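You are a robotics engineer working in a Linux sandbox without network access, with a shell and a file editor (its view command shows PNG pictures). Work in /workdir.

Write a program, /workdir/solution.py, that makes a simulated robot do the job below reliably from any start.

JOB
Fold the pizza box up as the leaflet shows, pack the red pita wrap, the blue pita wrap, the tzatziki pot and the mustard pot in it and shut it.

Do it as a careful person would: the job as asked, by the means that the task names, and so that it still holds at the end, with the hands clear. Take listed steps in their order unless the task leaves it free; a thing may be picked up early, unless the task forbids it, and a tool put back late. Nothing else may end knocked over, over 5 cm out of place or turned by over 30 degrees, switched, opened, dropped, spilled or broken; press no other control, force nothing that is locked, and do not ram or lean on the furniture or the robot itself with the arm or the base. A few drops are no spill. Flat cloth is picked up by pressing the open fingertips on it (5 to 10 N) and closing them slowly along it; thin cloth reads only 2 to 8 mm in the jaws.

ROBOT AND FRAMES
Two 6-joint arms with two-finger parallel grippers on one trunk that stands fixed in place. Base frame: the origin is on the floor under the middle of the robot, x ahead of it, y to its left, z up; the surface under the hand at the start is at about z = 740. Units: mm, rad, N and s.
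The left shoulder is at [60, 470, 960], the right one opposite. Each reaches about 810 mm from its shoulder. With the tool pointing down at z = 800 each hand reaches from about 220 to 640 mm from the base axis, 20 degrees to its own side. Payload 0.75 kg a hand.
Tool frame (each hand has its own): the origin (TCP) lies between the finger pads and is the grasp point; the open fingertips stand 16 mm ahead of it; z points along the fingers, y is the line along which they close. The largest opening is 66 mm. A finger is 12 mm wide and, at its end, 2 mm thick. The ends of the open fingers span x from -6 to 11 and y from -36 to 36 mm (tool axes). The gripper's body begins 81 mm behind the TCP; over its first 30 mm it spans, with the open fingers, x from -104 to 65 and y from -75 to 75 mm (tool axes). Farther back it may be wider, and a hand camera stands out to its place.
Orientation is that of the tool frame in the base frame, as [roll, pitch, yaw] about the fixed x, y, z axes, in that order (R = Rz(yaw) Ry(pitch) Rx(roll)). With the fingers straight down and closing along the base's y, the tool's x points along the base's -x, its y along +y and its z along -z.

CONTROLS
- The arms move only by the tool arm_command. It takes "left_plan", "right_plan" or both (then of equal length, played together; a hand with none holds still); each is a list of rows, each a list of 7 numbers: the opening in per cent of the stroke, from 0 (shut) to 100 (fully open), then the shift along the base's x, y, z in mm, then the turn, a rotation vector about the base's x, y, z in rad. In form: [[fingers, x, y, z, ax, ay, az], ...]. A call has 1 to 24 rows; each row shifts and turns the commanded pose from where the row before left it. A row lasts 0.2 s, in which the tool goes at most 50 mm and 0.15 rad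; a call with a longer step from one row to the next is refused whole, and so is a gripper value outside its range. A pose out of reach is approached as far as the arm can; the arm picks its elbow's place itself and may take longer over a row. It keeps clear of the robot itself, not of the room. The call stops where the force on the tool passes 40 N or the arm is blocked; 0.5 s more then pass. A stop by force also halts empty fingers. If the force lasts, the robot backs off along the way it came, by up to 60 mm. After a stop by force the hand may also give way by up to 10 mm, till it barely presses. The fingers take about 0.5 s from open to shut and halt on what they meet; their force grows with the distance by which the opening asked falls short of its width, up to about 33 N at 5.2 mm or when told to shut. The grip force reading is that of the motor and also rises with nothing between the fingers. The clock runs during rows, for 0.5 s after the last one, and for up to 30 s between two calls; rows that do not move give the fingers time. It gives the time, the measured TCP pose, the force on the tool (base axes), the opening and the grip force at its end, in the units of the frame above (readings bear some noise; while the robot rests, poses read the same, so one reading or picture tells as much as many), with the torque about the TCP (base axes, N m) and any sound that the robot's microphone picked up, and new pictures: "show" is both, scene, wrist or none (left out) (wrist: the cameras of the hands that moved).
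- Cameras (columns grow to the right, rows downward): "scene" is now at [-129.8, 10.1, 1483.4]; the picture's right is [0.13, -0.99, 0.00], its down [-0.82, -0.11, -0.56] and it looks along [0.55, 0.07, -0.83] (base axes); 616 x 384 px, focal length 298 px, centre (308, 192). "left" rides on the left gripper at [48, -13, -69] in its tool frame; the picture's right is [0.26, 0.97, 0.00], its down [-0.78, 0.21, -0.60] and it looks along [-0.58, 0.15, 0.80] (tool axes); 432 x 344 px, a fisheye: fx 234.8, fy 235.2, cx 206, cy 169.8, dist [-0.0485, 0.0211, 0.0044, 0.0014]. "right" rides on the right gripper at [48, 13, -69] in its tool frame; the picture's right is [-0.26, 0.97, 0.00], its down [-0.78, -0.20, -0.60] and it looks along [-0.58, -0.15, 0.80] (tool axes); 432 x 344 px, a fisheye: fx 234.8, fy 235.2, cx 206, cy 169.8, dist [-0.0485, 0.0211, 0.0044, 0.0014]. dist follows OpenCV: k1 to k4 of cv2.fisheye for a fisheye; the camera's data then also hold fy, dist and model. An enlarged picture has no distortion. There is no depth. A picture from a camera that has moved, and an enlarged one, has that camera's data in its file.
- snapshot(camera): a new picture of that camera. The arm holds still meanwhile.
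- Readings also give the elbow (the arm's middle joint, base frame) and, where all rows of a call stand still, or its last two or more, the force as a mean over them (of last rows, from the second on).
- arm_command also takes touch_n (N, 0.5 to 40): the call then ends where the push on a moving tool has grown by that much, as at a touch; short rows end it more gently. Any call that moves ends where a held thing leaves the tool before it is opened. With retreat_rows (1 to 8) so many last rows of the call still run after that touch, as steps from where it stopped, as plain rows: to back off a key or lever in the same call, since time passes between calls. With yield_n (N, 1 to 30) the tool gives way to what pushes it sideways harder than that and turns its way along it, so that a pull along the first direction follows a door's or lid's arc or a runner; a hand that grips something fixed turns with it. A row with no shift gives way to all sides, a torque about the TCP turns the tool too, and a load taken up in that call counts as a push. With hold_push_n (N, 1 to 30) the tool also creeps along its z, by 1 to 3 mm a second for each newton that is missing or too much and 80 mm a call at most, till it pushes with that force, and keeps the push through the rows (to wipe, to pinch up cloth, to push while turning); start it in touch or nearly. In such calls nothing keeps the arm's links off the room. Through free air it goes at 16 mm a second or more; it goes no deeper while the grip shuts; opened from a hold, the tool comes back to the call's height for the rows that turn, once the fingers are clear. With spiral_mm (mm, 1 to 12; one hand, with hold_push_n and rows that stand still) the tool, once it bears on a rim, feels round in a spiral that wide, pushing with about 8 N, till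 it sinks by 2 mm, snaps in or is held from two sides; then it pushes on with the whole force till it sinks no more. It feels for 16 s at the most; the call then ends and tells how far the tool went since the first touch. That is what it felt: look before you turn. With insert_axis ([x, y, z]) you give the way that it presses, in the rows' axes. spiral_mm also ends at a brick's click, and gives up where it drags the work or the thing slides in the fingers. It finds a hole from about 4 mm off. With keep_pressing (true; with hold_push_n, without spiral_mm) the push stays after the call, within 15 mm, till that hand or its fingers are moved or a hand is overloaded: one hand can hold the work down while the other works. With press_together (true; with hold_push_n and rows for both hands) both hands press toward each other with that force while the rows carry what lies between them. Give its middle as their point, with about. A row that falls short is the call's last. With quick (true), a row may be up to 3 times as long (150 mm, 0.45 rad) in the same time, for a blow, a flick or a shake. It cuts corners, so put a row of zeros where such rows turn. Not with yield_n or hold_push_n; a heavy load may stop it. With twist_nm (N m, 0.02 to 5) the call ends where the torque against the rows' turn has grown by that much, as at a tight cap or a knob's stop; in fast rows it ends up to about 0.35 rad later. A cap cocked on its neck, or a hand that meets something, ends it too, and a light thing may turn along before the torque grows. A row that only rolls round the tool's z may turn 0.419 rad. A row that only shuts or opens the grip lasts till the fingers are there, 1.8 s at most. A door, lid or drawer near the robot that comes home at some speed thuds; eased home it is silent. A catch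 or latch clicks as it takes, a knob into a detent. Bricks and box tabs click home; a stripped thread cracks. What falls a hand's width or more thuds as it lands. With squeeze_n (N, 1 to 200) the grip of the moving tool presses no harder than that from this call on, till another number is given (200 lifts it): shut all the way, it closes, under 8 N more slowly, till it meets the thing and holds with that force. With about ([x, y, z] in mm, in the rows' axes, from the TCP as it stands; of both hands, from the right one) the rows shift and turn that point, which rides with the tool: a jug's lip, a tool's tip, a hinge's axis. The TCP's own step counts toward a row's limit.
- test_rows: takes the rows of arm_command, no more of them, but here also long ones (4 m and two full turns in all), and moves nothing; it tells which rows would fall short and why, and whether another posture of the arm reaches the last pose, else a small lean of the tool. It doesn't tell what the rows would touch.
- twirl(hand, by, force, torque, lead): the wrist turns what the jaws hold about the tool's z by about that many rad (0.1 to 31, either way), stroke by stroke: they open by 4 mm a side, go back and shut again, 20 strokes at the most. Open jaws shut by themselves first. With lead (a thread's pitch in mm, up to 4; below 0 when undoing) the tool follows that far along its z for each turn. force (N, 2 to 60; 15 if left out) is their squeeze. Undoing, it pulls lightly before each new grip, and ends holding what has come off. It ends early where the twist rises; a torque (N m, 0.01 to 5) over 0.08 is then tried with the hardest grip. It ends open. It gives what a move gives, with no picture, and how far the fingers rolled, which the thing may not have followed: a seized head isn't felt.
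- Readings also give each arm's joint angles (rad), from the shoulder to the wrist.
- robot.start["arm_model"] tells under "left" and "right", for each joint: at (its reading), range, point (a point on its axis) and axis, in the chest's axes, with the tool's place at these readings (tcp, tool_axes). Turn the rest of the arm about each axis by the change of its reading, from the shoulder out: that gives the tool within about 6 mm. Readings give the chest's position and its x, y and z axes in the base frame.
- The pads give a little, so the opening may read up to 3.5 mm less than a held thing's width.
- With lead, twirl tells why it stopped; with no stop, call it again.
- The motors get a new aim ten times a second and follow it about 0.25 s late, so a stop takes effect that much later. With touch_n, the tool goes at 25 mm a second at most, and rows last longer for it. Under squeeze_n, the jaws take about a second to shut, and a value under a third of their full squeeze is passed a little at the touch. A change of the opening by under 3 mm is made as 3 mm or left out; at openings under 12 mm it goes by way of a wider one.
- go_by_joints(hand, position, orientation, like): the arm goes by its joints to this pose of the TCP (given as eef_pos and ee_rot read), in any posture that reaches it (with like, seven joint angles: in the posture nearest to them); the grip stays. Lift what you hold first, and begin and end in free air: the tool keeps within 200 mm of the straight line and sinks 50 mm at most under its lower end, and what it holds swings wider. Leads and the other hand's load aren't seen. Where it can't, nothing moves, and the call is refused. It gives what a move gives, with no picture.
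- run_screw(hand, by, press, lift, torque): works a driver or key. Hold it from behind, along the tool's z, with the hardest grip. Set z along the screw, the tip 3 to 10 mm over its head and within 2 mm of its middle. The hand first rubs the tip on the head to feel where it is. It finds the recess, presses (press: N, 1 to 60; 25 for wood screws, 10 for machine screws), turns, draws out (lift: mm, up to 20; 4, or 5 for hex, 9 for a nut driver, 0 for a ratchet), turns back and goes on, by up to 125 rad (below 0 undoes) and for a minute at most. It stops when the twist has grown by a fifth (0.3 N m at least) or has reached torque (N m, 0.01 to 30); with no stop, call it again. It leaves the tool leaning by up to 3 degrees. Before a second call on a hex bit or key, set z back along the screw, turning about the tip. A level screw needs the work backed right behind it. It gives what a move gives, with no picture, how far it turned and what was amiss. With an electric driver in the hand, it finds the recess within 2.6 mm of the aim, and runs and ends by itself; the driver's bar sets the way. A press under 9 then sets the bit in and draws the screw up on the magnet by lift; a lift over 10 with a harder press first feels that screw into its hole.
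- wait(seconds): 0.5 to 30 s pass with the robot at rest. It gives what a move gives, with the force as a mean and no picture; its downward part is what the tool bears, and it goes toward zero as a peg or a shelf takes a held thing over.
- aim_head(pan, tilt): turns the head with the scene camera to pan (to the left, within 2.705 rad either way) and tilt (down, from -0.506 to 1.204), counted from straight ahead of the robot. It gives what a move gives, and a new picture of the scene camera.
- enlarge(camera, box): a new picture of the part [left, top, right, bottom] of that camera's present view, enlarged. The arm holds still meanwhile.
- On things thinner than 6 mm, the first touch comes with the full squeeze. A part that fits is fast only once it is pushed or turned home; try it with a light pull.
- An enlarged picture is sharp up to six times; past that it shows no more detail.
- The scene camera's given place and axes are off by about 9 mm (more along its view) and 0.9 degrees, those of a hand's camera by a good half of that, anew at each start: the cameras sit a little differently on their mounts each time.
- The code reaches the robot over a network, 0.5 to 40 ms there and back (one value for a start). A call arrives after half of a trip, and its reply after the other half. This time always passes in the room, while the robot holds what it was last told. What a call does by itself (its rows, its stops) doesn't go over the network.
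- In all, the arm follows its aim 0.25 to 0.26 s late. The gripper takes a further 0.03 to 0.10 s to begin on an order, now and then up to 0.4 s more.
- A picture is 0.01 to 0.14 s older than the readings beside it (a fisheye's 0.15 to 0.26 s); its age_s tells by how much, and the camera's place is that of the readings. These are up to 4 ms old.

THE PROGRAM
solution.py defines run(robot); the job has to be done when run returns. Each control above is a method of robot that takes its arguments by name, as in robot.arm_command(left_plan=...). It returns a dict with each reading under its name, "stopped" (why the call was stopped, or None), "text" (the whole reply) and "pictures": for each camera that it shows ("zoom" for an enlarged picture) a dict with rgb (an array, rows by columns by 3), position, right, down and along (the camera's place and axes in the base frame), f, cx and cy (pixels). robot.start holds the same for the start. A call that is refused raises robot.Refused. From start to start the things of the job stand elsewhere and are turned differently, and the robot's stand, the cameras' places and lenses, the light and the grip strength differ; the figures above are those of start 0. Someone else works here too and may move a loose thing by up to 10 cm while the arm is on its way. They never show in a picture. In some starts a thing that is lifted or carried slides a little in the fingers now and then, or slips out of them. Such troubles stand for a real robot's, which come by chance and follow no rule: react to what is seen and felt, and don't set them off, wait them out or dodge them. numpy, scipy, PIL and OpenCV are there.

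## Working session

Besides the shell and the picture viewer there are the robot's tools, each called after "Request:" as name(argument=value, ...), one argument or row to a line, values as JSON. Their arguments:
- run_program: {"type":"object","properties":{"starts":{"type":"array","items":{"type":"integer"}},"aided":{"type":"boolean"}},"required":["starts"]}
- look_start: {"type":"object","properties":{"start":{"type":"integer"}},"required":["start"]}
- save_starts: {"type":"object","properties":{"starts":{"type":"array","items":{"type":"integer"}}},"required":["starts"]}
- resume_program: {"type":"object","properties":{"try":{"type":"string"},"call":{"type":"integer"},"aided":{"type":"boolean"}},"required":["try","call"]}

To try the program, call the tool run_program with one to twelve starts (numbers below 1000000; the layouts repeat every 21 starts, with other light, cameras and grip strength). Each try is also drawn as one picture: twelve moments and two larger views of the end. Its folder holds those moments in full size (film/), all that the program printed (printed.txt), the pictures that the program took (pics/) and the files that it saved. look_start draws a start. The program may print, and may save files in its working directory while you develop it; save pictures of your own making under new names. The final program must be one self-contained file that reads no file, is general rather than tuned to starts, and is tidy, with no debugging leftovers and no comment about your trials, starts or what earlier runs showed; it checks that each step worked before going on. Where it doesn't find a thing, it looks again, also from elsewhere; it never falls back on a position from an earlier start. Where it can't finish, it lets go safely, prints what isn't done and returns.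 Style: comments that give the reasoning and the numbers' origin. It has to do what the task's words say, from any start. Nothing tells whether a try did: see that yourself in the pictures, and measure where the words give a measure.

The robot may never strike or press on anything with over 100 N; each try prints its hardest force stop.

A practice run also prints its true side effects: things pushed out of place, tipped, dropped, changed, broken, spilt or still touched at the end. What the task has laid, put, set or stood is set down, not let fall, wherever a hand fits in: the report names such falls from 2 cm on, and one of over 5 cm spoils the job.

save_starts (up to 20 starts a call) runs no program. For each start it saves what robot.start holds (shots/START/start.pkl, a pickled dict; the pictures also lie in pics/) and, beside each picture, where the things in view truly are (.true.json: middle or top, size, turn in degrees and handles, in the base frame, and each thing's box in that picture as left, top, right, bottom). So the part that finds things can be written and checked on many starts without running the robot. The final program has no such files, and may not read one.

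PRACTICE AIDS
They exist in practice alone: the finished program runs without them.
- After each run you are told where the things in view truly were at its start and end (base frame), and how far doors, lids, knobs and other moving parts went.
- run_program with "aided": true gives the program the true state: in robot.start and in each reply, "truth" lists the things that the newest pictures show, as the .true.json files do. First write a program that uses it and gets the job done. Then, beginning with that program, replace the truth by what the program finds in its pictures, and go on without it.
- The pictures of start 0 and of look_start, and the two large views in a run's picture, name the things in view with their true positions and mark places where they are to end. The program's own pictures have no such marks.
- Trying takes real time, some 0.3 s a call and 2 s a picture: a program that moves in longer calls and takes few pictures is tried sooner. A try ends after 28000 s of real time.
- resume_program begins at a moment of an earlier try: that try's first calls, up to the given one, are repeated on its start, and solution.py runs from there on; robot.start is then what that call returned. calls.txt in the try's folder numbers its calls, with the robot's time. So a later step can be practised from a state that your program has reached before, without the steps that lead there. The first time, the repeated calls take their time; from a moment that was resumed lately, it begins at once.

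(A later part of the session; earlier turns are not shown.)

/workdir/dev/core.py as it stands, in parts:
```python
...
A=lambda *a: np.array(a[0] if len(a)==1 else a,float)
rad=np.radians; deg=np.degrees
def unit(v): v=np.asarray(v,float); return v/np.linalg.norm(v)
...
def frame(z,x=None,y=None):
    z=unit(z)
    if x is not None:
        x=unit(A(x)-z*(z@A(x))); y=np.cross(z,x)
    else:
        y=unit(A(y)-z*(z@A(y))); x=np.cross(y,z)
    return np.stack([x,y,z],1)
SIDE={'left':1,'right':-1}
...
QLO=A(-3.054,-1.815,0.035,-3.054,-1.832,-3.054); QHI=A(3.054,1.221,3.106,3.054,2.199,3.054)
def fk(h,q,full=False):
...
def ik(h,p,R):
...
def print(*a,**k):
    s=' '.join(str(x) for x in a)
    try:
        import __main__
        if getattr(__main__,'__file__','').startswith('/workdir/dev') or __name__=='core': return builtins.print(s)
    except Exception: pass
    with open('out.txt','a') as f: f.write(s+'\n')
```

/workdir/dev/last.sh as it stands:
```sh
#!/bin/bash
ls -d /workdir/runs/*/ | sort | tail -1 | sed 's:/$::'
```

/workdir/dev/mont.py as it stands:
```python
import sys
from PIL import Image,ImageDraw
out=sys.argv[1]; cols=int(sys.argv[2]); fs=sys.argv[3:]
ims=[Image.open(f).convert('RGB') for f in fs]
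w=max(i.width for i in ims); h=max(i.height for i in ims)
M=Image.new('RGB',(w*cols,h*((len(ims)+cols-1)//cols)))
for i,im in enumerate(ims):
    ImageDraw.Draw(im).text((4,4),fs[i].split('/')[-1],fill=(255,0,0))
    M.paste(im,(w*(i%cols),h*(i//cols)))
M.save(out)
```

```bash
cd /workdir; d=$(dev/last.sh); cat $d/out.txt; python3 dev/mont.py v/a.png 3 $(ls $d/pics/*zoom.png | tail -n 7| head -6)
```

```text
seat #6 th=1.5 d=-2.6 z=-0.8 gap=46.1 gf=17.0 F=[-0.4  0.3 12.5] roll=-2.4 [423.0, 129.0, 741.0] 0
pinch #7 th=8.5 d=-2.5 z=-0.7 gap=45.6 gf=18.7 F=[-6.9  3.1 14.6] roll=4.7 [423.0, 129.0, 741.0] 0
roll 14 #8 th=18.3 d=-2.2 z=0.0 gap=45.6 gf=18.2 F=[-5.7  5.  15.1] roll=14.7 [423.0, 129.0, 741.0] 0
roll 30 #9 th=33.4 d=-1.3 z=0.3 gap=45.6 gf=18.6 F=[-7.7  5.7 18.4] roll=29.8 [424.0, 129.0, 741.0] 0
roll 46 #10 th=49.3 d=-0.5 z=0.8 gap=45.1 gf=16.9 F=[-7.2  7.  16.1] roll=45.9 [424.0, 129.0, 741.0] 0
open #11 th=18.5 d=0.2 z=-0.1 gap=64.6 gf=0.0 F=[10.4 -5.4 14.5] roll=46.6 [425.0, 128.0, 741.0] 0
again #14 th=18.3 d=2.3 z=-0.9 gap=65.3 gf=0.0 F=[-3.5  4.1 17.5] roll=-0.5 [423.0, 129.0, 741.0] 0
close #15 th=18.3 d=0.5 z=-0.7 gap=50.1 gf=0.0 F=[-5.3  2.3 15.4] roll=-0.7 [421.0, 128.0, 741.0] 0
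roll 40 #16 th=62.9 d=1.9 z=0.2 gap=45.1 gf=8.3 F=[-9.6  9.5 22.7] roll=40.1 [423.0, 127.0, 741.0] 0
open #18 th=28.1 d=3.3 z=-0.1 gap=63.8 gf=0.0 F=[ 4.8 -2.5 16.8] roll=40.2 [425.0, 126.0, 741.0] 0
again #19 th=28.1 d=3.0 z=-0.8 gap=65.4 gf=0.1 F=[ 0.6 -1.7 17.1] roll=-0.1 [425.0, 126.0, 741.0] 0
close 0 #20 th=33.1 d=10.6 z=0.2 gap=37.0 gf=15.6 F=[-9.1  4.3 19. ] roll=-0.2 [438.0, 121.0, 741.0] 0
close 0 #21 th=32.0 d=10.4 z=0.4 gap=37.0 gf=15.6 F=[ 7.5 -5.4 13.8] roll=-1.2 [438.0, 121.0, 741.0] 0
open #23 th=28.6 d=11.3 z=-0.8 gap=65.9 gf=0.2 F=[ 7.9 -3.7 12.2] roll=-1.3 [436.0, 122.0, 741.0] 0
again #24 th=28.6 d=11.1 z=-0.8 gap=65.9 gf=0.6 F=[ 8.4 -3.8 14.1] roll=-1.3 [436.0, 122.0, 741.0] 0
close 15 #25 th=39.0 d=12.4 z=0.0 gap=41.3 gf=12.6 F=[-11.6   5.6  21.7] roll=15.1 [439.0, 119.0, 741.0] 0
close 15 #26 th=38.1 d=9.6 z=0.4 gap=41.1 gf=16.2 F=[ 7.7 -6.5 14.5] roll=14.0 [437.0, 120.0, 741.0] 0
open #28 th=28.7 d=10.3 z=-0.5 gap=65.9 gf=0.1 F=[ 9.5 -6.6 14. ] roll=14.0 [435.0, 120.0, 741.0] 0
again #29 th=28.7 d=9.5 z=-0.6 gap=65.9 gf=0.4 F=[ 6.9 -4.9 13.4] roll=-0.8 [435.0, 121.0, 741.0] 0
close 30 #30 th=49.0 d=12.2 z=0.2 gap=42.7 gf=15.9 F=[-13.3   7.8  26.1] roll=30.4 [438.0, 118.0, 741.0] 0
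close 30 #31 th=48.2 d=8.5 z=0.7 gap=42.6 gf=14.4 F=[10.2 -7.5 14.2] roll=29.4 [435.0, 120.0, 741.0] 0
open #33 th=28.3 d=7.2 z=-0.2 gap=65.3 gf=0.1 F=[ 8.1 -6.1 15. ] roll=29.6 [433.0, 120.0, 741.0] 0
again #34 th=27.3 d=7.0 z=-0.7 gap=65.9 gf=0.1 F=[ 4.3 -6.2 14.6] roll=-0.6 [433.0, 120.0, 741.0] 0
close 45 #35 th=57.7 d=11.3 z=0.4 gap=44.6 gf=13.3 F=[-14.8   9.9  29.7] roll=45.6 [437.0, 115.0, 741.0] 0
close 45 #36 th=57.2 d=7.2 z=0.6 gap=44.5 gf=12.9 F=[11.7 -7.2 15.2] roll=44.9 [433.0, 117.0, 741.0] 0
open #38 th=28.7 d=6.0 z=0.4 gap=64.3 gf=0.1 F=[10.8 -6.3 15.1] roll=44.9 [432.0, 118.0, 741.0] 0
away #39 th=28.7 d=6.5 z=97.4 gap=65.4 gf=0.1 F=[-0.6  0.4 -2.9] roll=19.4 [431.0, 119.0, 741.0] 0
 | Rside=29 | box ([431.0, 119.0, 741.0], 180.0, 0)
 | Rside=29 | box ([431.0, 119.0, 741.0], 180.0, 0)
```

```bash
cd /workdir/dev; tail -5 ../runs/023_start4/calls.txt; cat > coll.py <<'EOF'
from core import *
from scipy.spatial import cKDTree, ConvexHull
def hexa(lo,hi):   # two rectangles (x0,x1,y0,y1,z)
    return A([[x,y,r[4]] for r in (lo,hi) for x in r[:2] for y in r[2:4]])
def pieces(h,gap):
    g=gap/2; P={}
    for s in (1,-1):
        P['finger%+d'%s]=hexa((-3,7,s*g,s*(g+2),16),(-25,25,s*(g+2),s*(g+28),-50))
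        P['carr%+d'%s]=hexa((-25,25,s*(g+2),s*(g+28),-50),(-25,25,s*(g+2),s*(g+28),-70))
    P['bar']=hexa((-30,30,-75,75,-66),(-30,30,-75,75,-100))
    P['d405']=hexa((-112,-65,-25,25,-90),(-112,-65,-25,25,-138)); P['neck']=hexa((-70,-20,-15,15,-105),(-70,-20,-15,15,-128))
    y=-14*SIDE[h]; P['cam']=hexa((30,65,y-11,y+11,-66),(30,65,y-11,y+11,-92))
    P['wrist']=hexa((-32,32,-32,32,-100),(-32,32,-32,32,-230))
    return P
def surf(V,d=6):
    V=V.reshape(2,2,2,3); n=[max(2,int(np.linalg.norm(np.diff(V,axis=a),axis=-1).max()/d)+2) for a in range(3)]
    u,v,w=np.meshgrid(*[np.linspace(0,1,k) for k in n],indexing='ij'); m=(u%1==0)|(v%1==0)|(w%1==0); u,v,w=u[m],v[m],w[m]
    return sum(V[i,j,k]*((u if i else 1-u)*(v if j else 1-v)*(w if k else 1-w))[:,None] for i in (0,1) for j in (0,1) for k in (0,1))
_c={}
def handpts(h,gap):
    k=(h,round(gap))
    if k not in _c:
        P={n:surf(V) for n,V in pieces(h,k[1]).items()}; _c[k]=(np.vstack(list(P.values())),np.concatenate([[n]*len(v) for n,v in P.items()]))
    return _c[k]
def armpts(h,p,R,gap):
    P,N=handpts(h,gap); P=P@R.T+p; q=ik(h,p,R)
    if q is None: return P,N
    _,_,_,(p0,p1,p2)=fk(h,q,True); z=unit(p2-p1); F=frame(z,x=[.01,.02,1])
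    V=surf(hexa((-32,32,-32,32,-20),(-32,32,-32,32,320)),10)@F.T+p1
    return np.vstack([P,V]),np.r_[N,['fore']*len(V)]
def clear(L,R):
    a,na=armpts('left',*L); b,nb=armpts('right',*R); d,j=cKDTree(b).query(a); i=d.argmin()
    return round(d[i],1),na[i],nb[j[i]]
def reach(h,p,R):
    q=ik(h,p,R)
    return None if q is None else deg(np.minimum(q-QLO,QHI-q)).min().round()
EOF
cat > t1.py <<'EOF'
from coll import *
c=A(431,119,740)
for hy,hx,tilt in ((-75,30,40),(-85,30,40),(-85,50,45)):
  zt=A(.3,.95,0)*np.sin(rad(tilt))-A(0,0,np.cos(rad(tilt))); RH=frame(zt,x=[-.3,-.95,0]); ph=c+A(hx,hy,3)-RH@A(2.5,0,16)
  for Y in (-20,0,20):
    o=[]
    for th in (30,90,150,175):
        for xx in ([-1,0,0],[1,0,0]):
            RL=frame([0,-.25,-1],x=xx); t=c+A(-101.5-40*np.cos(rad(th)),Y,40*np.sin(rad(th)))
            o.append((reach('left',t-RL@A(2.5,0,16),RL),clear((t-RL@A(2.5,0,16),RL,0),(ph,RH,66))[0]))
    print(hy,hx,tilt,Y,reach('right',ph,RH),[(int(a or -99),int(b)) for a,b in o])
EOF
python3 t1.py
```

```text
39 69.2 s arm_command
40 72.6 s arm_command
41 72.6 s enlarge
42 103.1 s wait
43 103.2 s enlarge
-75 30 40 -20 15.0 [(41, 49), (36, 58), (41, 31), (34, 40), (35, 24), (30, 24), (32, 13), (29, 13)]
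-75 30 40 0 15.0 [(43, 64), (32, 68), (43, 50), (31, 55), (37, 39), (27, 39), (34, 29), (25, 29)]
-75 30 40 20 15.0 [(45, 77), (29, 80), (45, 69), (28, 71), (39, 52), (24, 55), (36, 48), (22, 48)]
-85 30 40 -20 16.0 [(41, 57), (36, 63), (41, 41), (34, 47), (35, 31), (30, 32), (32, 21), (29, 21)]
-85 30 40 0 16.0 [(43, 70), (32, 74), (43, 60), (31, 63), (37, 47), (27, 47), (34, 38), (25, 38)]
-85 30 40 20 16.0 [(45, 83), (29, 86), (45, 77), (28, 78), (39, 58), (24, 62), (36, 57), (22, 57)]
-85 50 45 -20 14.0 [(41, 76), (36, 83), (41, 55), (34, 64), (35, 39), (30, 40), (32, 28), (29, 28)]
-85 50 45 0 14.0 [(43, 89), (32, 93), (43, 75), (31, 78), (37, 54), (27, 55), (34, 46), (25, 46)]
-85 50 45 20 14.0 [(45, 101), (29, 104), (45, 90), (28, 92), (39, 71), (24, 71), (36, 65), (22, 65)]
```

```bash
cd /workdir; cat dev/core.py; cat dev/e7.py; cat dev/mk.sh dev/last.sh
```

```text
import numpy as np, cv2, pickle, json
from scipy.spatial.transform import Rotation as Rot, Slerp
np.set_printoptions(precision=1, suppress=True, linewidth=200)
A=lambda *a: np.array(a[0] if len(a)==1 else a,float)
rad=np.radians; deg=np.degrees
def unit(v): v=np.asarray(v,float); return v/np.linalg.norm(v)
def Rx(a): c,s=np.cos(a),np.sin(a); return np.array([[1,0,0],[0,c,-s],[0,s,c]])
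def Ry(a): c,s=np.cos(a),np.sin(a); return np.array([[c,0,s],[0,1,0],[-s,0,c]])
def Rz(a): c,s=np.cos(a),np.sin(a); return np.array([[c,-s,0],[s,c,0],[0,0,1]])
def rexp(v): return cv2.Rodrigues(np.asarray(v,float))[0]
def rlog(R): return Rot.from_matrix(R).as_rotvec()
def frame(z,x=None,y=None):
    z=unit(z)
    if x is not None:
        x=unit(A(x)-z*(z@A(x))); y=np.cross(z,x)
    else:
        y=unit(A(y)-z*(z@A(y))); x=np.cross(y,z)
    return np.stack([x,y,z],1)
SIDE={'left':1,'right':-1}
UP,OFF,FORE,HAND=300.,59.55,300.,199.7
LINK2TOOL=np.array([[0,0,1],[0,1,0],[-1,0,0.]])
QLO=A(-3.054,-1.815,0.035,-3.054,-1.832,-3.054); QHI=A(3.054,1.221,3.106,3.054,2.199,3.054)
def fk(h,q,full=False):
    s=-SIDE[h]; p0=A(60,470*SIDE[h],960)
    R1=Rz(s*q[0]); R2=R1@Ry(q[1]); p1=p0+R2@A(OFF,0,UP)
    R3=R1@Ry(q[1]+q[2]-np.pi/2); p2=p1+R3[:,0]*FORE
    R4=R3@Rx(s*q[3]); R5=R4@Ry(q[4]); R6=R5@Rx(s*q[5]); p=p2+R6[:,0]*HAND
    R=R6@LINK2TOOL
    if not full: return p,R
    ax=[A(0,0,s),R1[:,1],R1[:,1],s*R3[:,0],R4[:,1],s*R5[:,0]]; pt=[p0,p0,p1,p2,p2,p2]
    J=np.array([np.r_[np.cross(a,p-o),a] for a,o in zip(ax,pt)]).T
    return p,R,J,(p0,p1,p2)
def ik(h,p,R):
    s=-SIDE[h]; w=p-R[:,2]*HAND-A(60,470*SIDE[h],960)
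    yaw=np.arctan2(w[1],w[0]); r=np.hypot(w[0],w[1]); L=np.hypot(UP,OFF); d=np.hypot(r,w[2])
    if d>L+FORE-0.5: return None
    up=np.arctan2(w[2],r)+np.arccos((L*L+d*d-FORE**2)/(2*L*d))
    q2=np.pi/2-up-np.arctan2(OFF,UP)
    pitch=np.arctan2(L*np.sin(up)-w[2],r-L*np.cos(up))
    M=(Rz(yaw)@Ry(pitch)).T@R@LINK2TOOL.T
    b=np.arccos(np.clip(M[0,0],-1,1)); a=np.arctan2(M[1,0],-M[2,0]); c=np.arctan2(M[0,1],M[0,2])
    return A(s*yaw,q2,pitch+np.pi/2-q2,s*a,b,s*c)
def cam_axes(c): return np.stack([c['right'],c['down'],c['along']],1)
def project(c,P,R=None,t=None):
    R=cam_axes(c) if R is None else R; t=c['position'] if t is None else t
    d=(np.asarray(P,float)-t)@R
    if c.get('model')=='fisheye':
        r=np.hypot(d[...,0],d[...,1])+1e-9; th=np.arctan2(r,d[...,2]); k=c['dist']; t2=th*th
        m=th*(1+t2*(k[0]+t2*(k[1]+t2*(k[2]+t2*k[3]))))/r
        return np.stack([c['cx']+c['f']*m*d[...,0],c['cy']+c['fy']*m*d[...,1]],-1)
    return np.stack([c['cx']+c['f']*d[...,0]/d[...,2],c['cy']+c['f']*d[...,1]/d[...,2]],-1)
def rays(c,uv):
    uv=np.asarray(uv,float); x=(uv[...,0]-c['cx'])/c['f']; y=(uv[...,1]-c['cy'])/c.get('fy',c['f'])
    if c.get('model')=='fisheye':
        r=np.hypot(x,y)+1e-9; th=r.copy(); k=c['dist']
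        for _ in range(8):
            t2=th*th; th=r/(1+t2*(k[0]+t2*(k[1]+t2*(k[2]+t2*k[3]))))
        return np.stack([np.sin(th)*x/r,np.sin(th)*y/r,np.cos(th)],-1)
    d=np.stack([x,y,np.ones_like(x)],-1); return d/np.linalg.norm(d,axis=-1,keepdims=True)
def PLAY(h,p): return rad(A(.16,.55+.0014*np.hypot(p[0]-60,abs(p[1])-470),.45,0,0,0))
KJ=A(190,230,200,75,200,20)
class Rig:
    def __init__(s,robot,off=None):
        s.robot=robot; s.r=robot.start; s.log=[]; s.truth={}
        s.off=off or {h:np.zeros(6) for h in SIDE}
        s.play={h:np.zeros(6) for h in SIDE}; s.des={}; s.ff={h:np.zeros(3) for h in SIDE}
        s.cg={h:min(100,s.r[h+'_finger_gap']/0.66) for h in SIDE}
        s.scene=s.r.get('pictures',{}).get('scene'); s.note(s.r)
        for h in SIDE: s.sync(h)
    def note(s,r):
        for x in r.get('truth') or []: s.truth[x['name'].replace('pizza box ','')]=dict(x,t=s.r['time_s'])
    def q(s,h): return np.delete(A(s.r[h+'_joint angles']),2)
    def pose(s,h):
        p=A(s.r[h+'_eef_pos']); R=Rot.from_euler('xyz',s.r[h+'_ee_rot']).as_matrix()
        q=s.q(h); p0,R0=fk(h,q); p1,R1=fk(h,q+s.off[h])
        return p+p1-p0,R1@R0.T@R
    def sync(s,h): s.des[h]=s.pose(h)
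    def force(s,h): return A(s.r[h+'_wrist_force'])
    def call(s,name,**kw):
        r=getattr(s.robot,name)(**kw)
        if 'left_eef_pos' in r: s.r=r
        if 'scene' in r.get('pictures',{}): s.scene=r['pictures']['scene']
        s.note(r)
        s.log.append(dict(name=name,kw=kw,r=r,des=dict(s.des),last={k:v for k,v in s.r.items() if k!='pictures'}))
        return r
    def cmd(s,h,q,p,F,dq=None):
        tau=fk(h,q,True)[2][:3].T@F/1000
        if dq is not None:
            load=np.clip((np.abs(tau)-.3)/1.2,0,1)
            s.play[h]=np.clip(s.play[h]+dq/rad(.1),-1,1)*(1-load)+np.sign(tau)*load
        return fk(h,q-s.off[h]+PLAY(h,p)*s.play[h]+tau/KJ)
    def rows(s,paths,step,turn):
        rows={h:[] for h in paths}
        for i in range(max(len(p) for p in paths.values())):
            seg={}
            for h,pa in paths.items():
                p,R,g,F=(*pa[min(i,len(pa)-1)],None)[:4]; p0,R0=s.des[h]; F0=s.ff[h]
                p=p0 if p is None else A(p); R=R0 if R is None else R; s.cg[h]=s.cg[h] if g is None else g
                F=F0 if F is None else A(0,0,-F) if np.isscalar(F) else A(F)
                seg[h]=(p0,R0,p-p0,rlog(R@R0.T),F0,F-F0); s.des[h]=(p,R); s.ff[h]=F
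            n=max(1,*[int(np.ceil(max(np.linalg.norm(d)/step,np.linalg.norm(w)/turn,np.linalg.norm(f)/6)-1e-6)) for _,_,d,w,_,f in seg.values()])
            for h,(p0,R0,d,w,F0,f) in seg.items():
                q=ik(h,p0,R0); c=s.cmd(h,q,p0,F0)
                for k in range(1,n+1):
                    q1=ik(h,p0+d*k/n,rexp(w*k/n)@R0)
                    if q1 is None or (q1<QLO).any() or (q1>QHI).any() or np.abs(q1-q).max()>1.2: raise ValueError(f'{h} unreachable {p0+d*k/n} {None if q1 is None else deg(q1)}')
                    c1=s.cmd(h,q1,p0+d*k/n,F0+f*k/n,q1-q); q=q1
                    rows[h].append([float(s.cg[h]),*map(float,c1[0]-c[0]),*map(float,rlog(c1[1]@c[1].T))]); c=c1
        return rows
    def move(s,step=25,turn=0.1,free=True,**kw):
        paths={h:kw.pop(h) for h in SIDE if h in kw}
        paths={h:(list(p) if isinstance(p,list) else [p]) for h,p in paths.items()}
        for h in paths:
            if (free is True or free==h) and not s.ff[h].any(): 
                d=s.des[h]; s.sync(h)
                p,R,*g=paths[h][0]; paths[h][0]=(d[0] if p is None else p,d[1] if R is None else R,*g)
        rows=s.rows(paths,step,turn)
        N=len(next(iter(rows.values()))); show=kw.pop('show',None)
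        for a in range(0,N,24):
            k={h+'_plan':rows[h][a:a+24] for h in rows}
            if show and a+24>=N: k['show']=show
            r=s.call('arm_command',**k,**kw)
            if r['stopped']:
                print('STOP',r['stopped'][:90])
                for h in paths: s.sync(h); s.play[h]*=0; s.ff[h]=np.zeros(3)
                break
        return r
    def go(s,n=2,tol=1.5,**kw):
        s.move(**kw); hs=[h for h in SIDE if h in kw]
        for _ in range(n):
            hs=[h for h in hs if np.linalg.norm(s.pose(h)[0]-s.des[h][0])>tol]
            if hs: s.move(step=8,**{h:(None,None,None) for h in hs})
    def touch(s,h,dmax,step=1.0,fn=3.5,d=A(0,0,-1)):
        s.sync(h); f0=None
        for i in range(int(dmax/step)):
            s.move(free=False,**{h:(s.des[h][0]+d*step,None,None)}); f=-s.force(h)@d
            if f>2+fn: return True
        return False
    def zoom(s,P,w):
        if s.scene is None: s.call('snapshot',camera='scene')
        c=s.scene; u,v=project(c,A(P)); hh=w*384/616
        u=np.clip(u,w,616-w); v=np.clip(v,hh,384-hh)
        return s.call('enlarge',camera='scene',box=[int(u-w),int(v-hh),int(u+w),int(v+hh)])['pictures']['zoom']
    def aim(s,pan,tilt): return s.call('aim_head',pan=pan,tilt=tilt)['pictures']['scene']
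    def say(s,tag,*hs,B=None,pt=(0,0,16)):
        for h in hs:
            p,R=s.pose(h); t=p+R@A(pt); d=s.des[h][0]+s.des[h][1]@A(pt)-t; F=s.force(h)
            if B: t=B[1].T@(t-B[0]); d=B[1].T@d; F=B[1].T@F
            print(f"{tag} {h[0]} #{len(s.log)} tip={t} lag={d} r={deg(np.linalg.norm(rlog(s.des[h][1]@R.T))):.1f} F={F} gap={s.r[h+'_finger_gap']}")
    def angles(s,tag=''):
        t=s.r['time_s']; sh=lambda n:''.join(w[0] for w in n.split()[:-1]).upper()+n.split()[-1]
        b=s.truth.get('pizza box')
        print(tag,'|',' '.join(f"{sh(n)}={x['now']:.0f}" for n,x in sorted(s.truth.items()) if 'now' in x and x['t']>=t-.5 and abs(x['now'])>.5),'| box',b and (b['centre'],b['yaw'],b['tilt']))
    def save(s): pickle.dump(s.log,open('log.pkl','wb'))
OFF4={'left':rad(A(0.05,-0.2,0.56,-0.54,0.01,1.47)),'right':rad(A(0.05,0.14,-0.35,-0.14,-1.25,0.32))}
def true_box(t):
    d={x['name']:x for x in t}; b=d['pizza box']; c=A(b['centre']); c[2]=740
    yaw=rad(b['yaw']-180)
    if 'pizza box lid' in d and abs(d['pizza box lid']['centre'][2]-741)<2:
        Y=c[:2]-A(d['pizza box lid']['centre'])[:2]; yaw=np.arctan2(-Y[0],Y[1])
    return c,Rz(yaw)
import builtins
_out=[]
def print(*a,**k):
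    s=' '.join(str(x) for x in a)
    try:
        import __main__
        if getattr(__main__,'__file__','').startswith('/workdir/dev') or __name__=='core': return builtins.print(s)
    except Exception: pass
    with open('out.txt','a') as f: f.write(s+'\n')
UPV=A(0,0,1)
def run(robot):
    g=Rig(robot,OFF4)
    try: job(g)
    finally: g.save()
def box(g):
    g.zoom(A(420,80,740),125); return true_box(g.log[-1]['r']['truth'])
def job(g):
    g.aim(0.2,0.95)
    g.move(left=(A(300,300,950),frame([0,0,-1],x=[-1,-.3,0]),100),right=(A(330,-380,1000),frame([0,0,-1],x=[-1,0,0]),100))
    h='left'; sg=-1
    def setup(Y):
        B=box(g); c,Rb=B; o=Rb@A(sg,0,0); H=c+Rb@A(sg*101.5,Y,3.2)
        def P(phi,gap,d,z=0,F=0,grip=None,L=0):
            phi=rad(phi); zt=o*np.sin(phi)-UPV*np.cos(phi); e=o*np.cos(phi)+UPV*np.sin(phi)
            R=frame(zt,y=-sg*e)
            return (H-o*d+UPV*(z-.8)+e*gap/2-R@A(2.5,0,16),R,gap/.66 if grip is None else grip,-UPV*F-o*L)
        def rep(tag):
            gap=g.r[h+'_finger_gap']; p,R=g.pose(h); t=p+R@A(2.5,sg*gap/2,16)-H
            print(f"{tag} #{len(g.log)} th={g.truth['right side']['now']} d={-t@o:.1f} z={t[2]:.1f} gap={gap} gf={g.r[h+'_grip_force']} F={g.force(h)} roll={deg(np.arcsin(R[:,2]@o)):.1f}",g.truth['pizza box']['centre'],g.truth['pizza box']['tilt'])
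        return P,rep
    gap=lambda:g.r[h+'_finger_gap']
    def opening(phi,F=6):
        g.move(left=[P(phi,gp,d,0,F) for gp in [*np.arange(gap()+4,64,5),66]],show='wrist'); rep('open')
    for k in range(3):
        P,rep=setup(0); d=8; N=10
        g.move(left=P(-2.5,66,d,30),squeeze_n=200); g.go(left=P(-2.5,66,d,7))
        g.move(left=[P(-2.5,66,d,0,0),P(-2.5,66,d,0,3),P(-2.5,62,d,0,3),P(-2.5,58,d-1,0,3),P(-2.5,54,d-3,0,3),P(-2.5,50,d-7,0,3),P(-2.5,46,-2,0,4,40),P(-2.5,46,-2,0,4,40),P(-2.5,46,-2,0,4,40)],step=5,squeeze_n=20,show='wrist'); rep('seat')
        d=-2
        g.move(left=[P(f,46,d,0,N,40,4) for f in (-2.5,-2,-1.5,-1,-.5,0,.5,1,2,3,4,5)],step=3,show='wrist'); rep('pinch')
        for a,b in ((5,14),(14,30),(30,46)):
            g.move(left=[P(f,46,d,0,N,40,4) for f in np.arange(a,b,2.)+2],turn=.07,show='wrist'); rep(f'roll {b}')
            if gap()<40: break
        else: break
        opening(b); g.move(left=[P(b,66,d,5,0),P(0,66,d,30,0)])
    opening(46)
    d=4
    P,rep=(g.move(left=[P(46,66,-2,5,0),P(0,66,d,40,0)]),setup(0))[1]
    g.move(left=[P(0,66,d,5,0),P(0,66,d,0,6)],step=8,show='wrist'); rep('again')
    g.move(left=[P(0,gp,d,0,8) for gp in (62,58,54,50)],squeeze_n=10,show='wrist'); rep('close')
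    g.move(left=[P(f,50-f*.3,d,0,8,0) for f in range(5,41,5)],show='wrist'); rep('roll 40')
    g.zoom(g.pose(h)[0],75)
    opening(40)
    for phi in (0,15,30,45):
        g.move(left=[P(0,66,d,0,6)],show='wrist'); rep('again')
        g.move(left=[P(phi*min(1,(66-gp)/40),gp,d,0,6) for gp in range(63,d+3,-3)],squeeze_n=15,show='wrist'); rep(f'close {phi}')
        for i in range(1): g.move(left=[P(phi,gap(),d,0,6,0)]*4,show='wrist'); rep(f'close {phi}')
        g.zoom(g.pose(h)[0],75)
        opening(phi)
    g.move(left=[P(phi,66,d,3,0),P(20,66,d,10,0),P(20,66,d,100)],show='wrist'); rep('away')
    g.move(left=(A(300,400,950),frame([0,0,-1],x=[-1,-.3,0]),100))
    box(g); g.angles()
    g.call('wait',seconds=30); box(g); g.angles()
#!/bin/bash
cd /workdir; cat "${@/#/dev/}" > solution.py; python3 -m py_compile solution.py
#!/bin/bash
ls -d /workdir/runs/*/ | sort | tail -1 | sed 's:/$::'
```

```bash
cd /workdir; cat dev/coll.py; cat dev/fit0.py; cat dev/t1.py; ls start0 start0/pics; ls runs
```

```text
from core import *
from scipy.spatial import cKDTree, ConvexHull
def hexa(lo,hi):   # two rectangles (x0,x1,y0,y1,z)
    return A([[x,y,r[4]] for r in (lo,hi) for x in r[:2] for y in r[2:4]])
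def pieces(h,gap):
    g=gap/2; P={}
    for s in (1,-1):
        P['finger%+d'%s]=hexa((-3,7,s*g,s*(g+2),16),(-25,25,s*(g+2),s*(g+28),-50))
        P['carr%+d'%s]=hexa((-25,25,s*(g+2),s*(g+28),-50),(-25,25,s*(g+2),s*(g+28),-70))
    P['bar']=hexa((-30,30,-75,75,-66),(-30,30,-75,75,-100))
    P['d405']=hexa((-112,-65,-25,25,-90),(-112,-65,-25,25,-138)); P['neck']=hexa((-70,-20,-15,15,-105),(-70,-20,-15,15,-128))
    y=-14*SIDE[h]; P['cam']=hexa((30,65,y-11,y+11,-66),(30,65,y-11,y+11,-92))
    P['wrist']=hexa((-32,32,-32,32,-100),(-32,32,-32,32,-230))
    return P
def surf(V,d=6):
    V=V.reshape(2,2,2,3); n=[max(2,int(np.linalg.norm(np.diff(V,axis=a),axis=-1).max()/d)+2) for a in range(3)]
    u,v,w=np.meshgrid(*[np.linspace(0,1,k) for k in n],indexing='ij'); m=(u%1==0)|(v%1==0)|(w%1==0); u,v,w=u[m],v[m],w[m]
    return sum(V[i,j,k]*((u if i else 1-u)*(v if j else 1-v)*(w if k else 1-w))[:,None] for i in (0,1) for j in (0,1) for k in (0,1))
_c={}
def handpts(h,gap):
    k=(h,round(gap))
    if k not in _c:
        P={n:surf(V) for n,V in pieces(h,k[1]).items()}; _c[k]=(np.vstack(list(P.values())),np.concatenate([[n]*len(v) for n,v in P.items()]))
    return _c[k]
def armpts(h,p,R,gap):
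    P,N=handpts(h,gap); P=P@R.T+p; q=ik(h,p,R)
    if q is None: return P,N
    _,_,_,(p0,p1,p2)=fk(h,q,True); z=unit(p2-p1); F=frame(z,x=[.01,.02,1])
    V=surf(hexa((-32,32,-32,32,-20),(-32,32,-32,32,320)),10)@F.T+p1
    return np.vstack([P,V]),np.r_[N,['fore']*len(V)]
def clear(L,R):
    a,na=armpts('left',*L); b,nb=armpts('right',*R); d,j=cKDTree(b).query(a); i=d.argmin()
    return round(d[i],1),na[i],nb[j[i]]
def reach(h,p,R):
    q=ik(h,p,R)
    return None if q is None else deg(np.minimum(q-QLO,QHI-q)).min().round()
from core import *
from scipy.ndimage import map_coordinates
HALF=[(0,211),(40,211),(41,214),(73,214),(74,211),(96.5,211),(99.8,157.5),(103,157.5),(105,164.5),(140.5,164.5),(149.7,144),(149.7,105),(151.2,105),(151.2,-105),(149.7,-105),(149.7,-141),(140.5,-161),(104.5,-161),(103,-157.3),(98.3,-157.3),(98.3,-163),(108,-167),(119,-178),(129,-193),(136.7,-208),(136.7,-337.5),(98.3,-352),(98.3,-360.3),(91.5,-360.3),(80.5,-400.5),(0,-400.5)]
OUT=A(HALF+[(-x,y) for x,y in HALF[-2:0:-1]])
def samples(poly,step,closed=True,minlen=10):
    P=[];T=[];I=[]
    for i in range(len(poly)-(not closed)):
        a,b=poly[i],poly[(i+1)%len(poly)]; L=np.linalg.norm(b-a)
        if L<minlen: continue
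        n=max(1,int(L/step))
        for k in range(n): P.append(a+(b-a)*(k+.5)/n); T.append((b-a)/L); I.append(i)
    return A(P),A(T),np.array(I)
P2,T2,IDX=samples(OUT,5); N2=np.c_[-T2[:,1],T2[:,0]]   # outward (polygon is clockwise)
EP=np.c_[P2,np.full(len(P2),3.2)]; EN=np.c_[N2,0*P2[:,0]]; ET=np.c_[T2,0*P2[:,0]]
CRE=[((101.5,100),(101.5,-100)),((-101.5,100),(-101.5,-100)),((-98,-106.5),(98,-106.5)),((-94,-155.6),(94,-155.6)),((97,-170),(97,-350)),((-97,-170),(-97,-350)),((-88,-358.6),(88,-358.6)),((-34,106.5),(34,106.5)),((-96,159),(96,159))]
cp=[samples(A(c),8,False) for c in CRE]; CP=np.vstack([c[0] for c in cp]); CT=np.vstack([c[1] for c in cp])
CP=np.c_[CP,np.full(len(CP),3.2)]; CT=np.c_[CT,0*CT[:,0]]
def feats(c):
    f=cv2.GaussianBlur(c['rgb'].astype('f'),(0,0),0.8); l=f.mean(2)
    br=(f[...,0]-f[...,2]); ch=br/(f[...,0]+f[...,2]+10)
    card=(ch>0.17)&(l>50); lv=np.median(br[card]) if card.any() else 60; ll=np.median(l[card]) if card.any() else 100
    dark=cv2.morphologyEx((l<0.42*ll).astype('u1'),cv2.MORPH_OPEN,np.ones((4,4),'u1'))
    return br/lv,np.log(l+5),cv2.dilate(dark,np.ones((7,7),'u1'))
def measure(c,F,R,t,w,Bw):
    br,lg,dark=F; out=[]; H,W=br.shape; s=np.arange(-w-4,w+4.1,.5)
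    for kind,(P,T) in enumerate(((EP,ET),(CP,CT))):
        if kind and w>8: continue
        Pw=P@Bw[1].T+Bw[0]; u=project(c,Pw,R,t); tt=project(c,Pw+T@Bw[1].T,R,t)-u; sc=np.linalg.norm(tt,axis=1); tt/=sc[:,None]
        n=np.c_[tt[:,1],-tt[:,0]]
        ok=(u[:,0]>3)&(u[:,1]>3)&(u[:,0]<W-4)&(u[:,1]<H-4)&(((Pw-t)@R)[:,2]>0)
        xy=u[:,None]+s[None,:,None]*n[:,None]
        g=lambda im,o=1: map_coordinates(im,[xy[...,1],xy[...,0]],order=o,mode='nearest')
        bad=g(dark,0)>0
        if kind==0:
            v=g(br); k=3; d=np.zeros_like(v); d[:,k:-k]=v[:,:-2*k]-v[:,2*k:]; thr=0.3
        else:
            v=sum(map_coordinates(lg,[xy[...,1]+j*tt[:,1:],xy[...,0]+j*tt[:,:1]],order=1,mode='nearest') for j in (-3,-1.5,0,1.5,3))/5
            k=8; d=np.zeros_like(v); d[:,k:-k]=np.minimum(v[:,:-2*k],v[:,2*k:])*.5+.25*(v[:,:-2*k]+v[:,2*k:])-v[:,k:-k]; thr=0.035
        d[bad]=0; d[:,np.abs(s)>w]=0
        j=np.clip((d*(1-.4*(s/w)**2)).argmax(1),1,len(s)-2); i=np.arange(len(j))
        a,b,e=d[i,j-1],d[i,j],d[i,j+1]; off=s[j]+.5*np.clip(.5*(a-e)/(a-2*b+e-1e-9),-1,1)
        ok&=(b>thr)&(a>0)&(e>0)&~bad[:,len(s)//2]
        out.append((P[ok],(u+off[:,None]*n)[ok],n[ok],np.full(ok.sum(),1. if kind==0 else .5),np.where(ok)[0]+kind*10000))
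    return [np.concatenate(x) for x in zip(*out)]
def fitcam(c,Bw,R=None,t=None,ws=(30,30,22,15,10,7,5,3,3)):
    F=feats(c); R0=cam_axes(c) if R is None else R; t0=c['position'] if t is None else t; x=np.zeros(6)
    S=A(15,15,15,.07,.07,.07)
    for w in ws:
        P,U,N,wt,ids=measure(c,F,rexp(x[3:])@R0,t0+x[:3],w,Bw); Pw=P@Bw[1].T+Bw[0]
        res=lambda x:((project(c,Pw,rexp(x[3:])@R0,t0+x[:3])-U)*N).sum(1)
        for it in range(5):
            r=res(x); J=np.stack([(res(x+np.eye(6)[k]*S*1e-3)-r)/1e-3 for k in range(6)],1)
            sg=max(.5,w/5); W=wt/(1+(r/sg)**2)/sg**2/4
            Hh=J.T@(J*W[:,None])+np.eye(6); x=x-S*np.linalg.solve(Hh,J.T@(W*r)+x/S)
    r=res(x)
    return dict(R=rexp(x[3:])@R0,t=t0+x[:3],x=x,n=len(r),rms=np.median(np.abs(r)),sd=S*np.sqrt(np.diag(np.linalg.inv(Hh))),U=U,r=r,ids=ids,P=P,N=N)
def draw(c,Bw,R,t,U=None):
    im=c['rgb'].copy()
    for u in project(c,np.vstack([EP,CP])@Bw[1].T+Bw[0],R,t): 
        if np.abs(u).max()<2000: cv2.circle(im,tuple(np.round(u).astype(int)),1,(0,0,255),-1)
    if U is not None:
        for u in U: im[int(np.clip(round(u[1]),0,im.shape[0]-1)),int(np.clip(round(u[0]),0,im.shape[1]-1))]=(0,255,0)
    return im
def montage(ims,cols,f):
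    from PIL import Image
    w=max(i.shape[1] for i in ims); h=max(i.shape[0] for i in ims); M=np.zeros((h*((len(ims)+cols-1)//cols),w*cols,3),'u1')
    for i,im in enumerate(ims): M[h*(i//cols):h*(i//cols)+im.shape[0],w*(i%cols):w*(i%cols)+im.shape[1]]=im
    Image.fromarray(M).save(f)
if __name__=='__main__':
    data={}
    for st in [17,4,25]:
        log=pickle.load(open(f'/workdir/runs/005_start{st}/log.pkl','rb'))
        Bw=true_box(json.load(open(f'/workdir/shots/{st}/pics/000_scene.true.json'))['things']); ims=[]; data[st]=[]
        for e in log:
            for h,c in e['r'].get('pictures',{}).items():
                if h not in SIDE: continue
                f=fitcam(c,Bw); r=e['r']; p=A(r[h+'_eef_pos']); R=Rot.from_euler('xyz',r[h+'_ee_rot']).as_matrix()
                dR=rexp(f['x'][3:]); dp=f['t']+dR@(p-c['position'])-p
                data[st].append((h,r,c,f,Bw))
                if st==17: print(h[0],f['n'],round(f['rms'],2),'dp',dp,'dw tool',R.T@deg(f['x'][3:]),'sd',f['sd'][:3].max().round(1),'q',deg(np.delete(r[h+'_joint angles'],2)).round())
                ims.append(draw(c,Bw,f['R'],f['t'],f['U']))
        if st==17: montage(ims[:4]+ims[16:20],4,'/workdir/v/a.png')
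    pickle.dump(data,open('/workdir/dev/cal.pkl','wb'))
from coll import *
c=A(431,119,740)
for hy,hx,tilt in ((-75,30,40),(-85,30,40),(-85,50,45)):
  zt=A(.3,.95,0)*np.sin(rad(tilt))-A(0,0,np.cos(rad(tilt))); RH=frame(zt,x=[-.3,-.95,0]); ph=c+A(hx,hy,3)-RH@A(2.5,0,16)
  for Y in (-20,0,20):
    o=[]
    for th in (30,90,150,175):
        for xx in ([-1,0,0],[1,0,0]):
            RL=frame([0,-.25,-1],x=xx); t=c+A(-101.5-40*np.cos(rad(th)),Y,40*np.sin(rad(th)))
            o.append((reach('left',t-RL@A(2.5,0,16),RL),clear((t-RL@A(2.5,0,16),RL,0),(ph,RH,66))[0]))
    print(hy,hx,tilt,Y,reach('right',ph,RH),[(int(a or -99),int(b)) for a,b in o])
start0:
pics

start0/pics:
000_left.json
000_left.png
000_right.json
000_right.png
000_scene.json
000_scene.png
003_start4
004_start4
005_start17
005_start25
005_start4
006_start4
007_start4
008_start4
009_start13
010_start4
011_start4
012_start4
013_start4
014_start4
015_start4
016_start4
017_start4
018_start4
019_start4
020_start4
021_start4
022_start4
023_start4
```

View /workdir/start0/pics/000_scene.png

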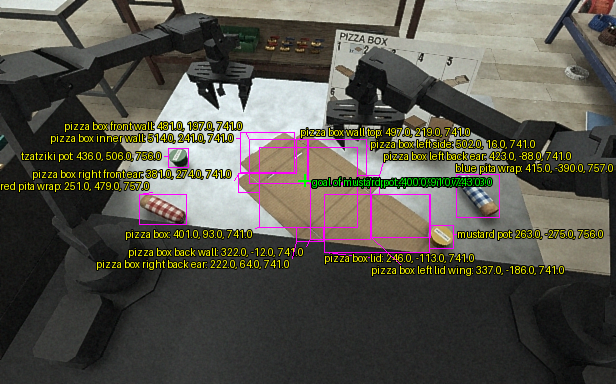

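```bash
cd /workdir; ls runs/003_start4 runs/003_start4/pics runs/004_start4/pics v; cat shots/4/pics/000_scene.true.json | head -c 3000
```

```text
runs/003_start4:
calls.txt
film
film.png
pics
printed.txt
solution.py

runs/003_start4/pics:
000_left.json
000_left.png
000_right.json
000_right.png
000_scene.json
000_scene.png
001_left.json
001_left.png
001_right.json
001_right.png
001_scene.json
001_scene.png
002_scene.json
002_scene.png
003_zoom.json
003_zoom.png
004_zoom.json
004_zoom.png
005_zoom.json
005_zoom.png
006_zoom.json
006_zoom.png
007_zoom.json
007_zoom.png
008_zoom.json
008_zoom.png
009_zoom.json
009_zoom.png
010_zoom.json
010_zoom.png

runs/004_start4/pics:
000_left.json
000_left.png
000_right.json
000_right.png
000_scene.json
000_scene.png
001_left.json
001_left.png
001_right.json
001_right.png
001_scene.json
001_scene.png
060_scene.json
060_scene.png
061_zoom.json
061_zoom.png
062_left.json
062_left.png
062_scene.json
062_scene.png
063_zoom.json
063_zoom.png
064_left.json
064_left.png
064_scene.json
064_scene.png
065_zoom.json
065_zoom.png
066_zoom.json
066_zoom.png

v:
a.png
leaf.png
m0.png
m1.png
{"time_s": 0.0, "things": [{"name": "pizza box", "centre": [421.0, 130.0, 741.0], "size": [203.0, 213.0, 3.0], "yaw": 180.0, "tilt": 0, "foot_top_z": [740.0, 743.0], "box": [267, 136, 344, 196]}, {"name": "red pita wrap", "centre": [511.0, 491.0, 757.0], "size": [44.0, 136.0, 34.0], "yaw": 43.0, "tilt": 0, "foot_top_z": [740.0, 774.0], "box": [192, 113, 232, 136]}, {"name": "pizza box inside", "top": [421.0, 128.0, 743.0], "size": [176.0, 176.0], "yaw": 180.0}, {"name": "blue pita wrap", "centre": [507.0, -371.0, 757.0], "size": [44.0, 136.0, 34.0], "yaw": -161.0, "tilt": 0, "foot_top_z": [740.0, 774.0], "box": [443, 158, 489, 174]}, {"name": "tzatziki pot", "centre":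 [343.0, 400.0, 756.0], "size": [55.0, 55.0, 32.0], "yaw": -138.0, "tilt": 0, "foot_top_z": [740.0, 772.0], "box": [209, 156, 228, 174]}, {"name": "mustard pot", "centre": [379.0, -352.0, 756.0], "size": [55.0, 55.0, 32.0], "yaw": -132.0, "tilt": 0, "foot_top_z": [740.0, 772.0], "box": [451, 189, 474, 208]}, {"name": "pizza box right back ear", "centre": [294.0, 0.0, 741.0], "handles": [[298.0, -21.0, 741.0]], "moves": "turns", "axis": [-1.0, 0.01, 0.0], "pivot": [294.0, 27.0, 741.0], "now": 0.0, "shut_open": [90.0, 0.0], "box": [330, 196, 351, 211]}, {"name": "pizza box back wall", "centre": [420.0, -2.0, 741.0], "moves": "turns", "axis": [-1.0, 0.01, 0.0], "pivot": [420.0, 23.0, 741.0], "now": -0.0, "shut_open": [90.0, 0.0], "box": [334, 146, 358, 199]}, {"name": "pizza box right lid wing", "centre": [303.0, -130.0, 741.0], "handles": [[289.0, -141.0, 741.0]], "moves": "turns", "axis": [0.01, 1.0, 0.0], "pivot": [322.0, -127.0, 741.0], "now": 0.0, "shut_open": [90.0, 0.0], "box": [352, 198, 415, 221]}, {"name": "pizza box lid", "centre": [419.0, -128.0, 741.0], "moves": "turns", "axis": [-1.0, 0.01, 0.0], "pivot": [420.0, -26.0, 741.0], "now": 0.0, "shut_open": [90.0, 0.0], "box": [350, 149, 419, 210]}, {"name": "pizza box right side", "centre": [295.0, 130.0, 741.0], "moves": "turns", "axis": [0.01, 1.0, 0.0], "pivot": [319.0, 130.0, 741.0], "now": 0.0, "shut_open": [90.0, 0.0], "box": [263, 183, 333, 209]}, {"name": "pizza box left back ear", "centre": [546.0, -2.0, 741.0], "handles": [[536.0, -23.0, 741.0]], "moves": "turns", "axis": [-1.0, 0.01, 0.0], "pivot": [547.0, 25.0, 741.0], "now": 0.0, "shut_open": [90.0, 0.0], "box": [343, 136, 360, 148]}, {"name": "pizza box left lid wing", "centre": [536.0, -132.0, 741.0], "handles": [[549.0, -143.0, 741.0]], "moves": "turns",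 "axis": [-0.01, -1.0, 0.0], "pivot": [516.0, -128.0, 741.0], "now": 0.0, "shut_open": [90.0, 0.0], "box": [360, 143, 416, 159]}, {"name": "pizza box right front ear", "centre": [296.0, 263.0, 741.0], "handles": [[300.0, 286.0, 741.0]], "moves": "turns", "axis": [1.0, -0.01, 0.0], "pivot": [295.0, 234.0, 741.0], "now": -0.0, "shut_open": [90.0, 0.0], "box": [246, 180, 267, 195]}, {"name": "pizza box lid flap", "centre": [418.0, -249.0, 741.0], "handles": [[418.0, -262.0, 741.0]], "moves": "turns", "axis": [-1.0,
```

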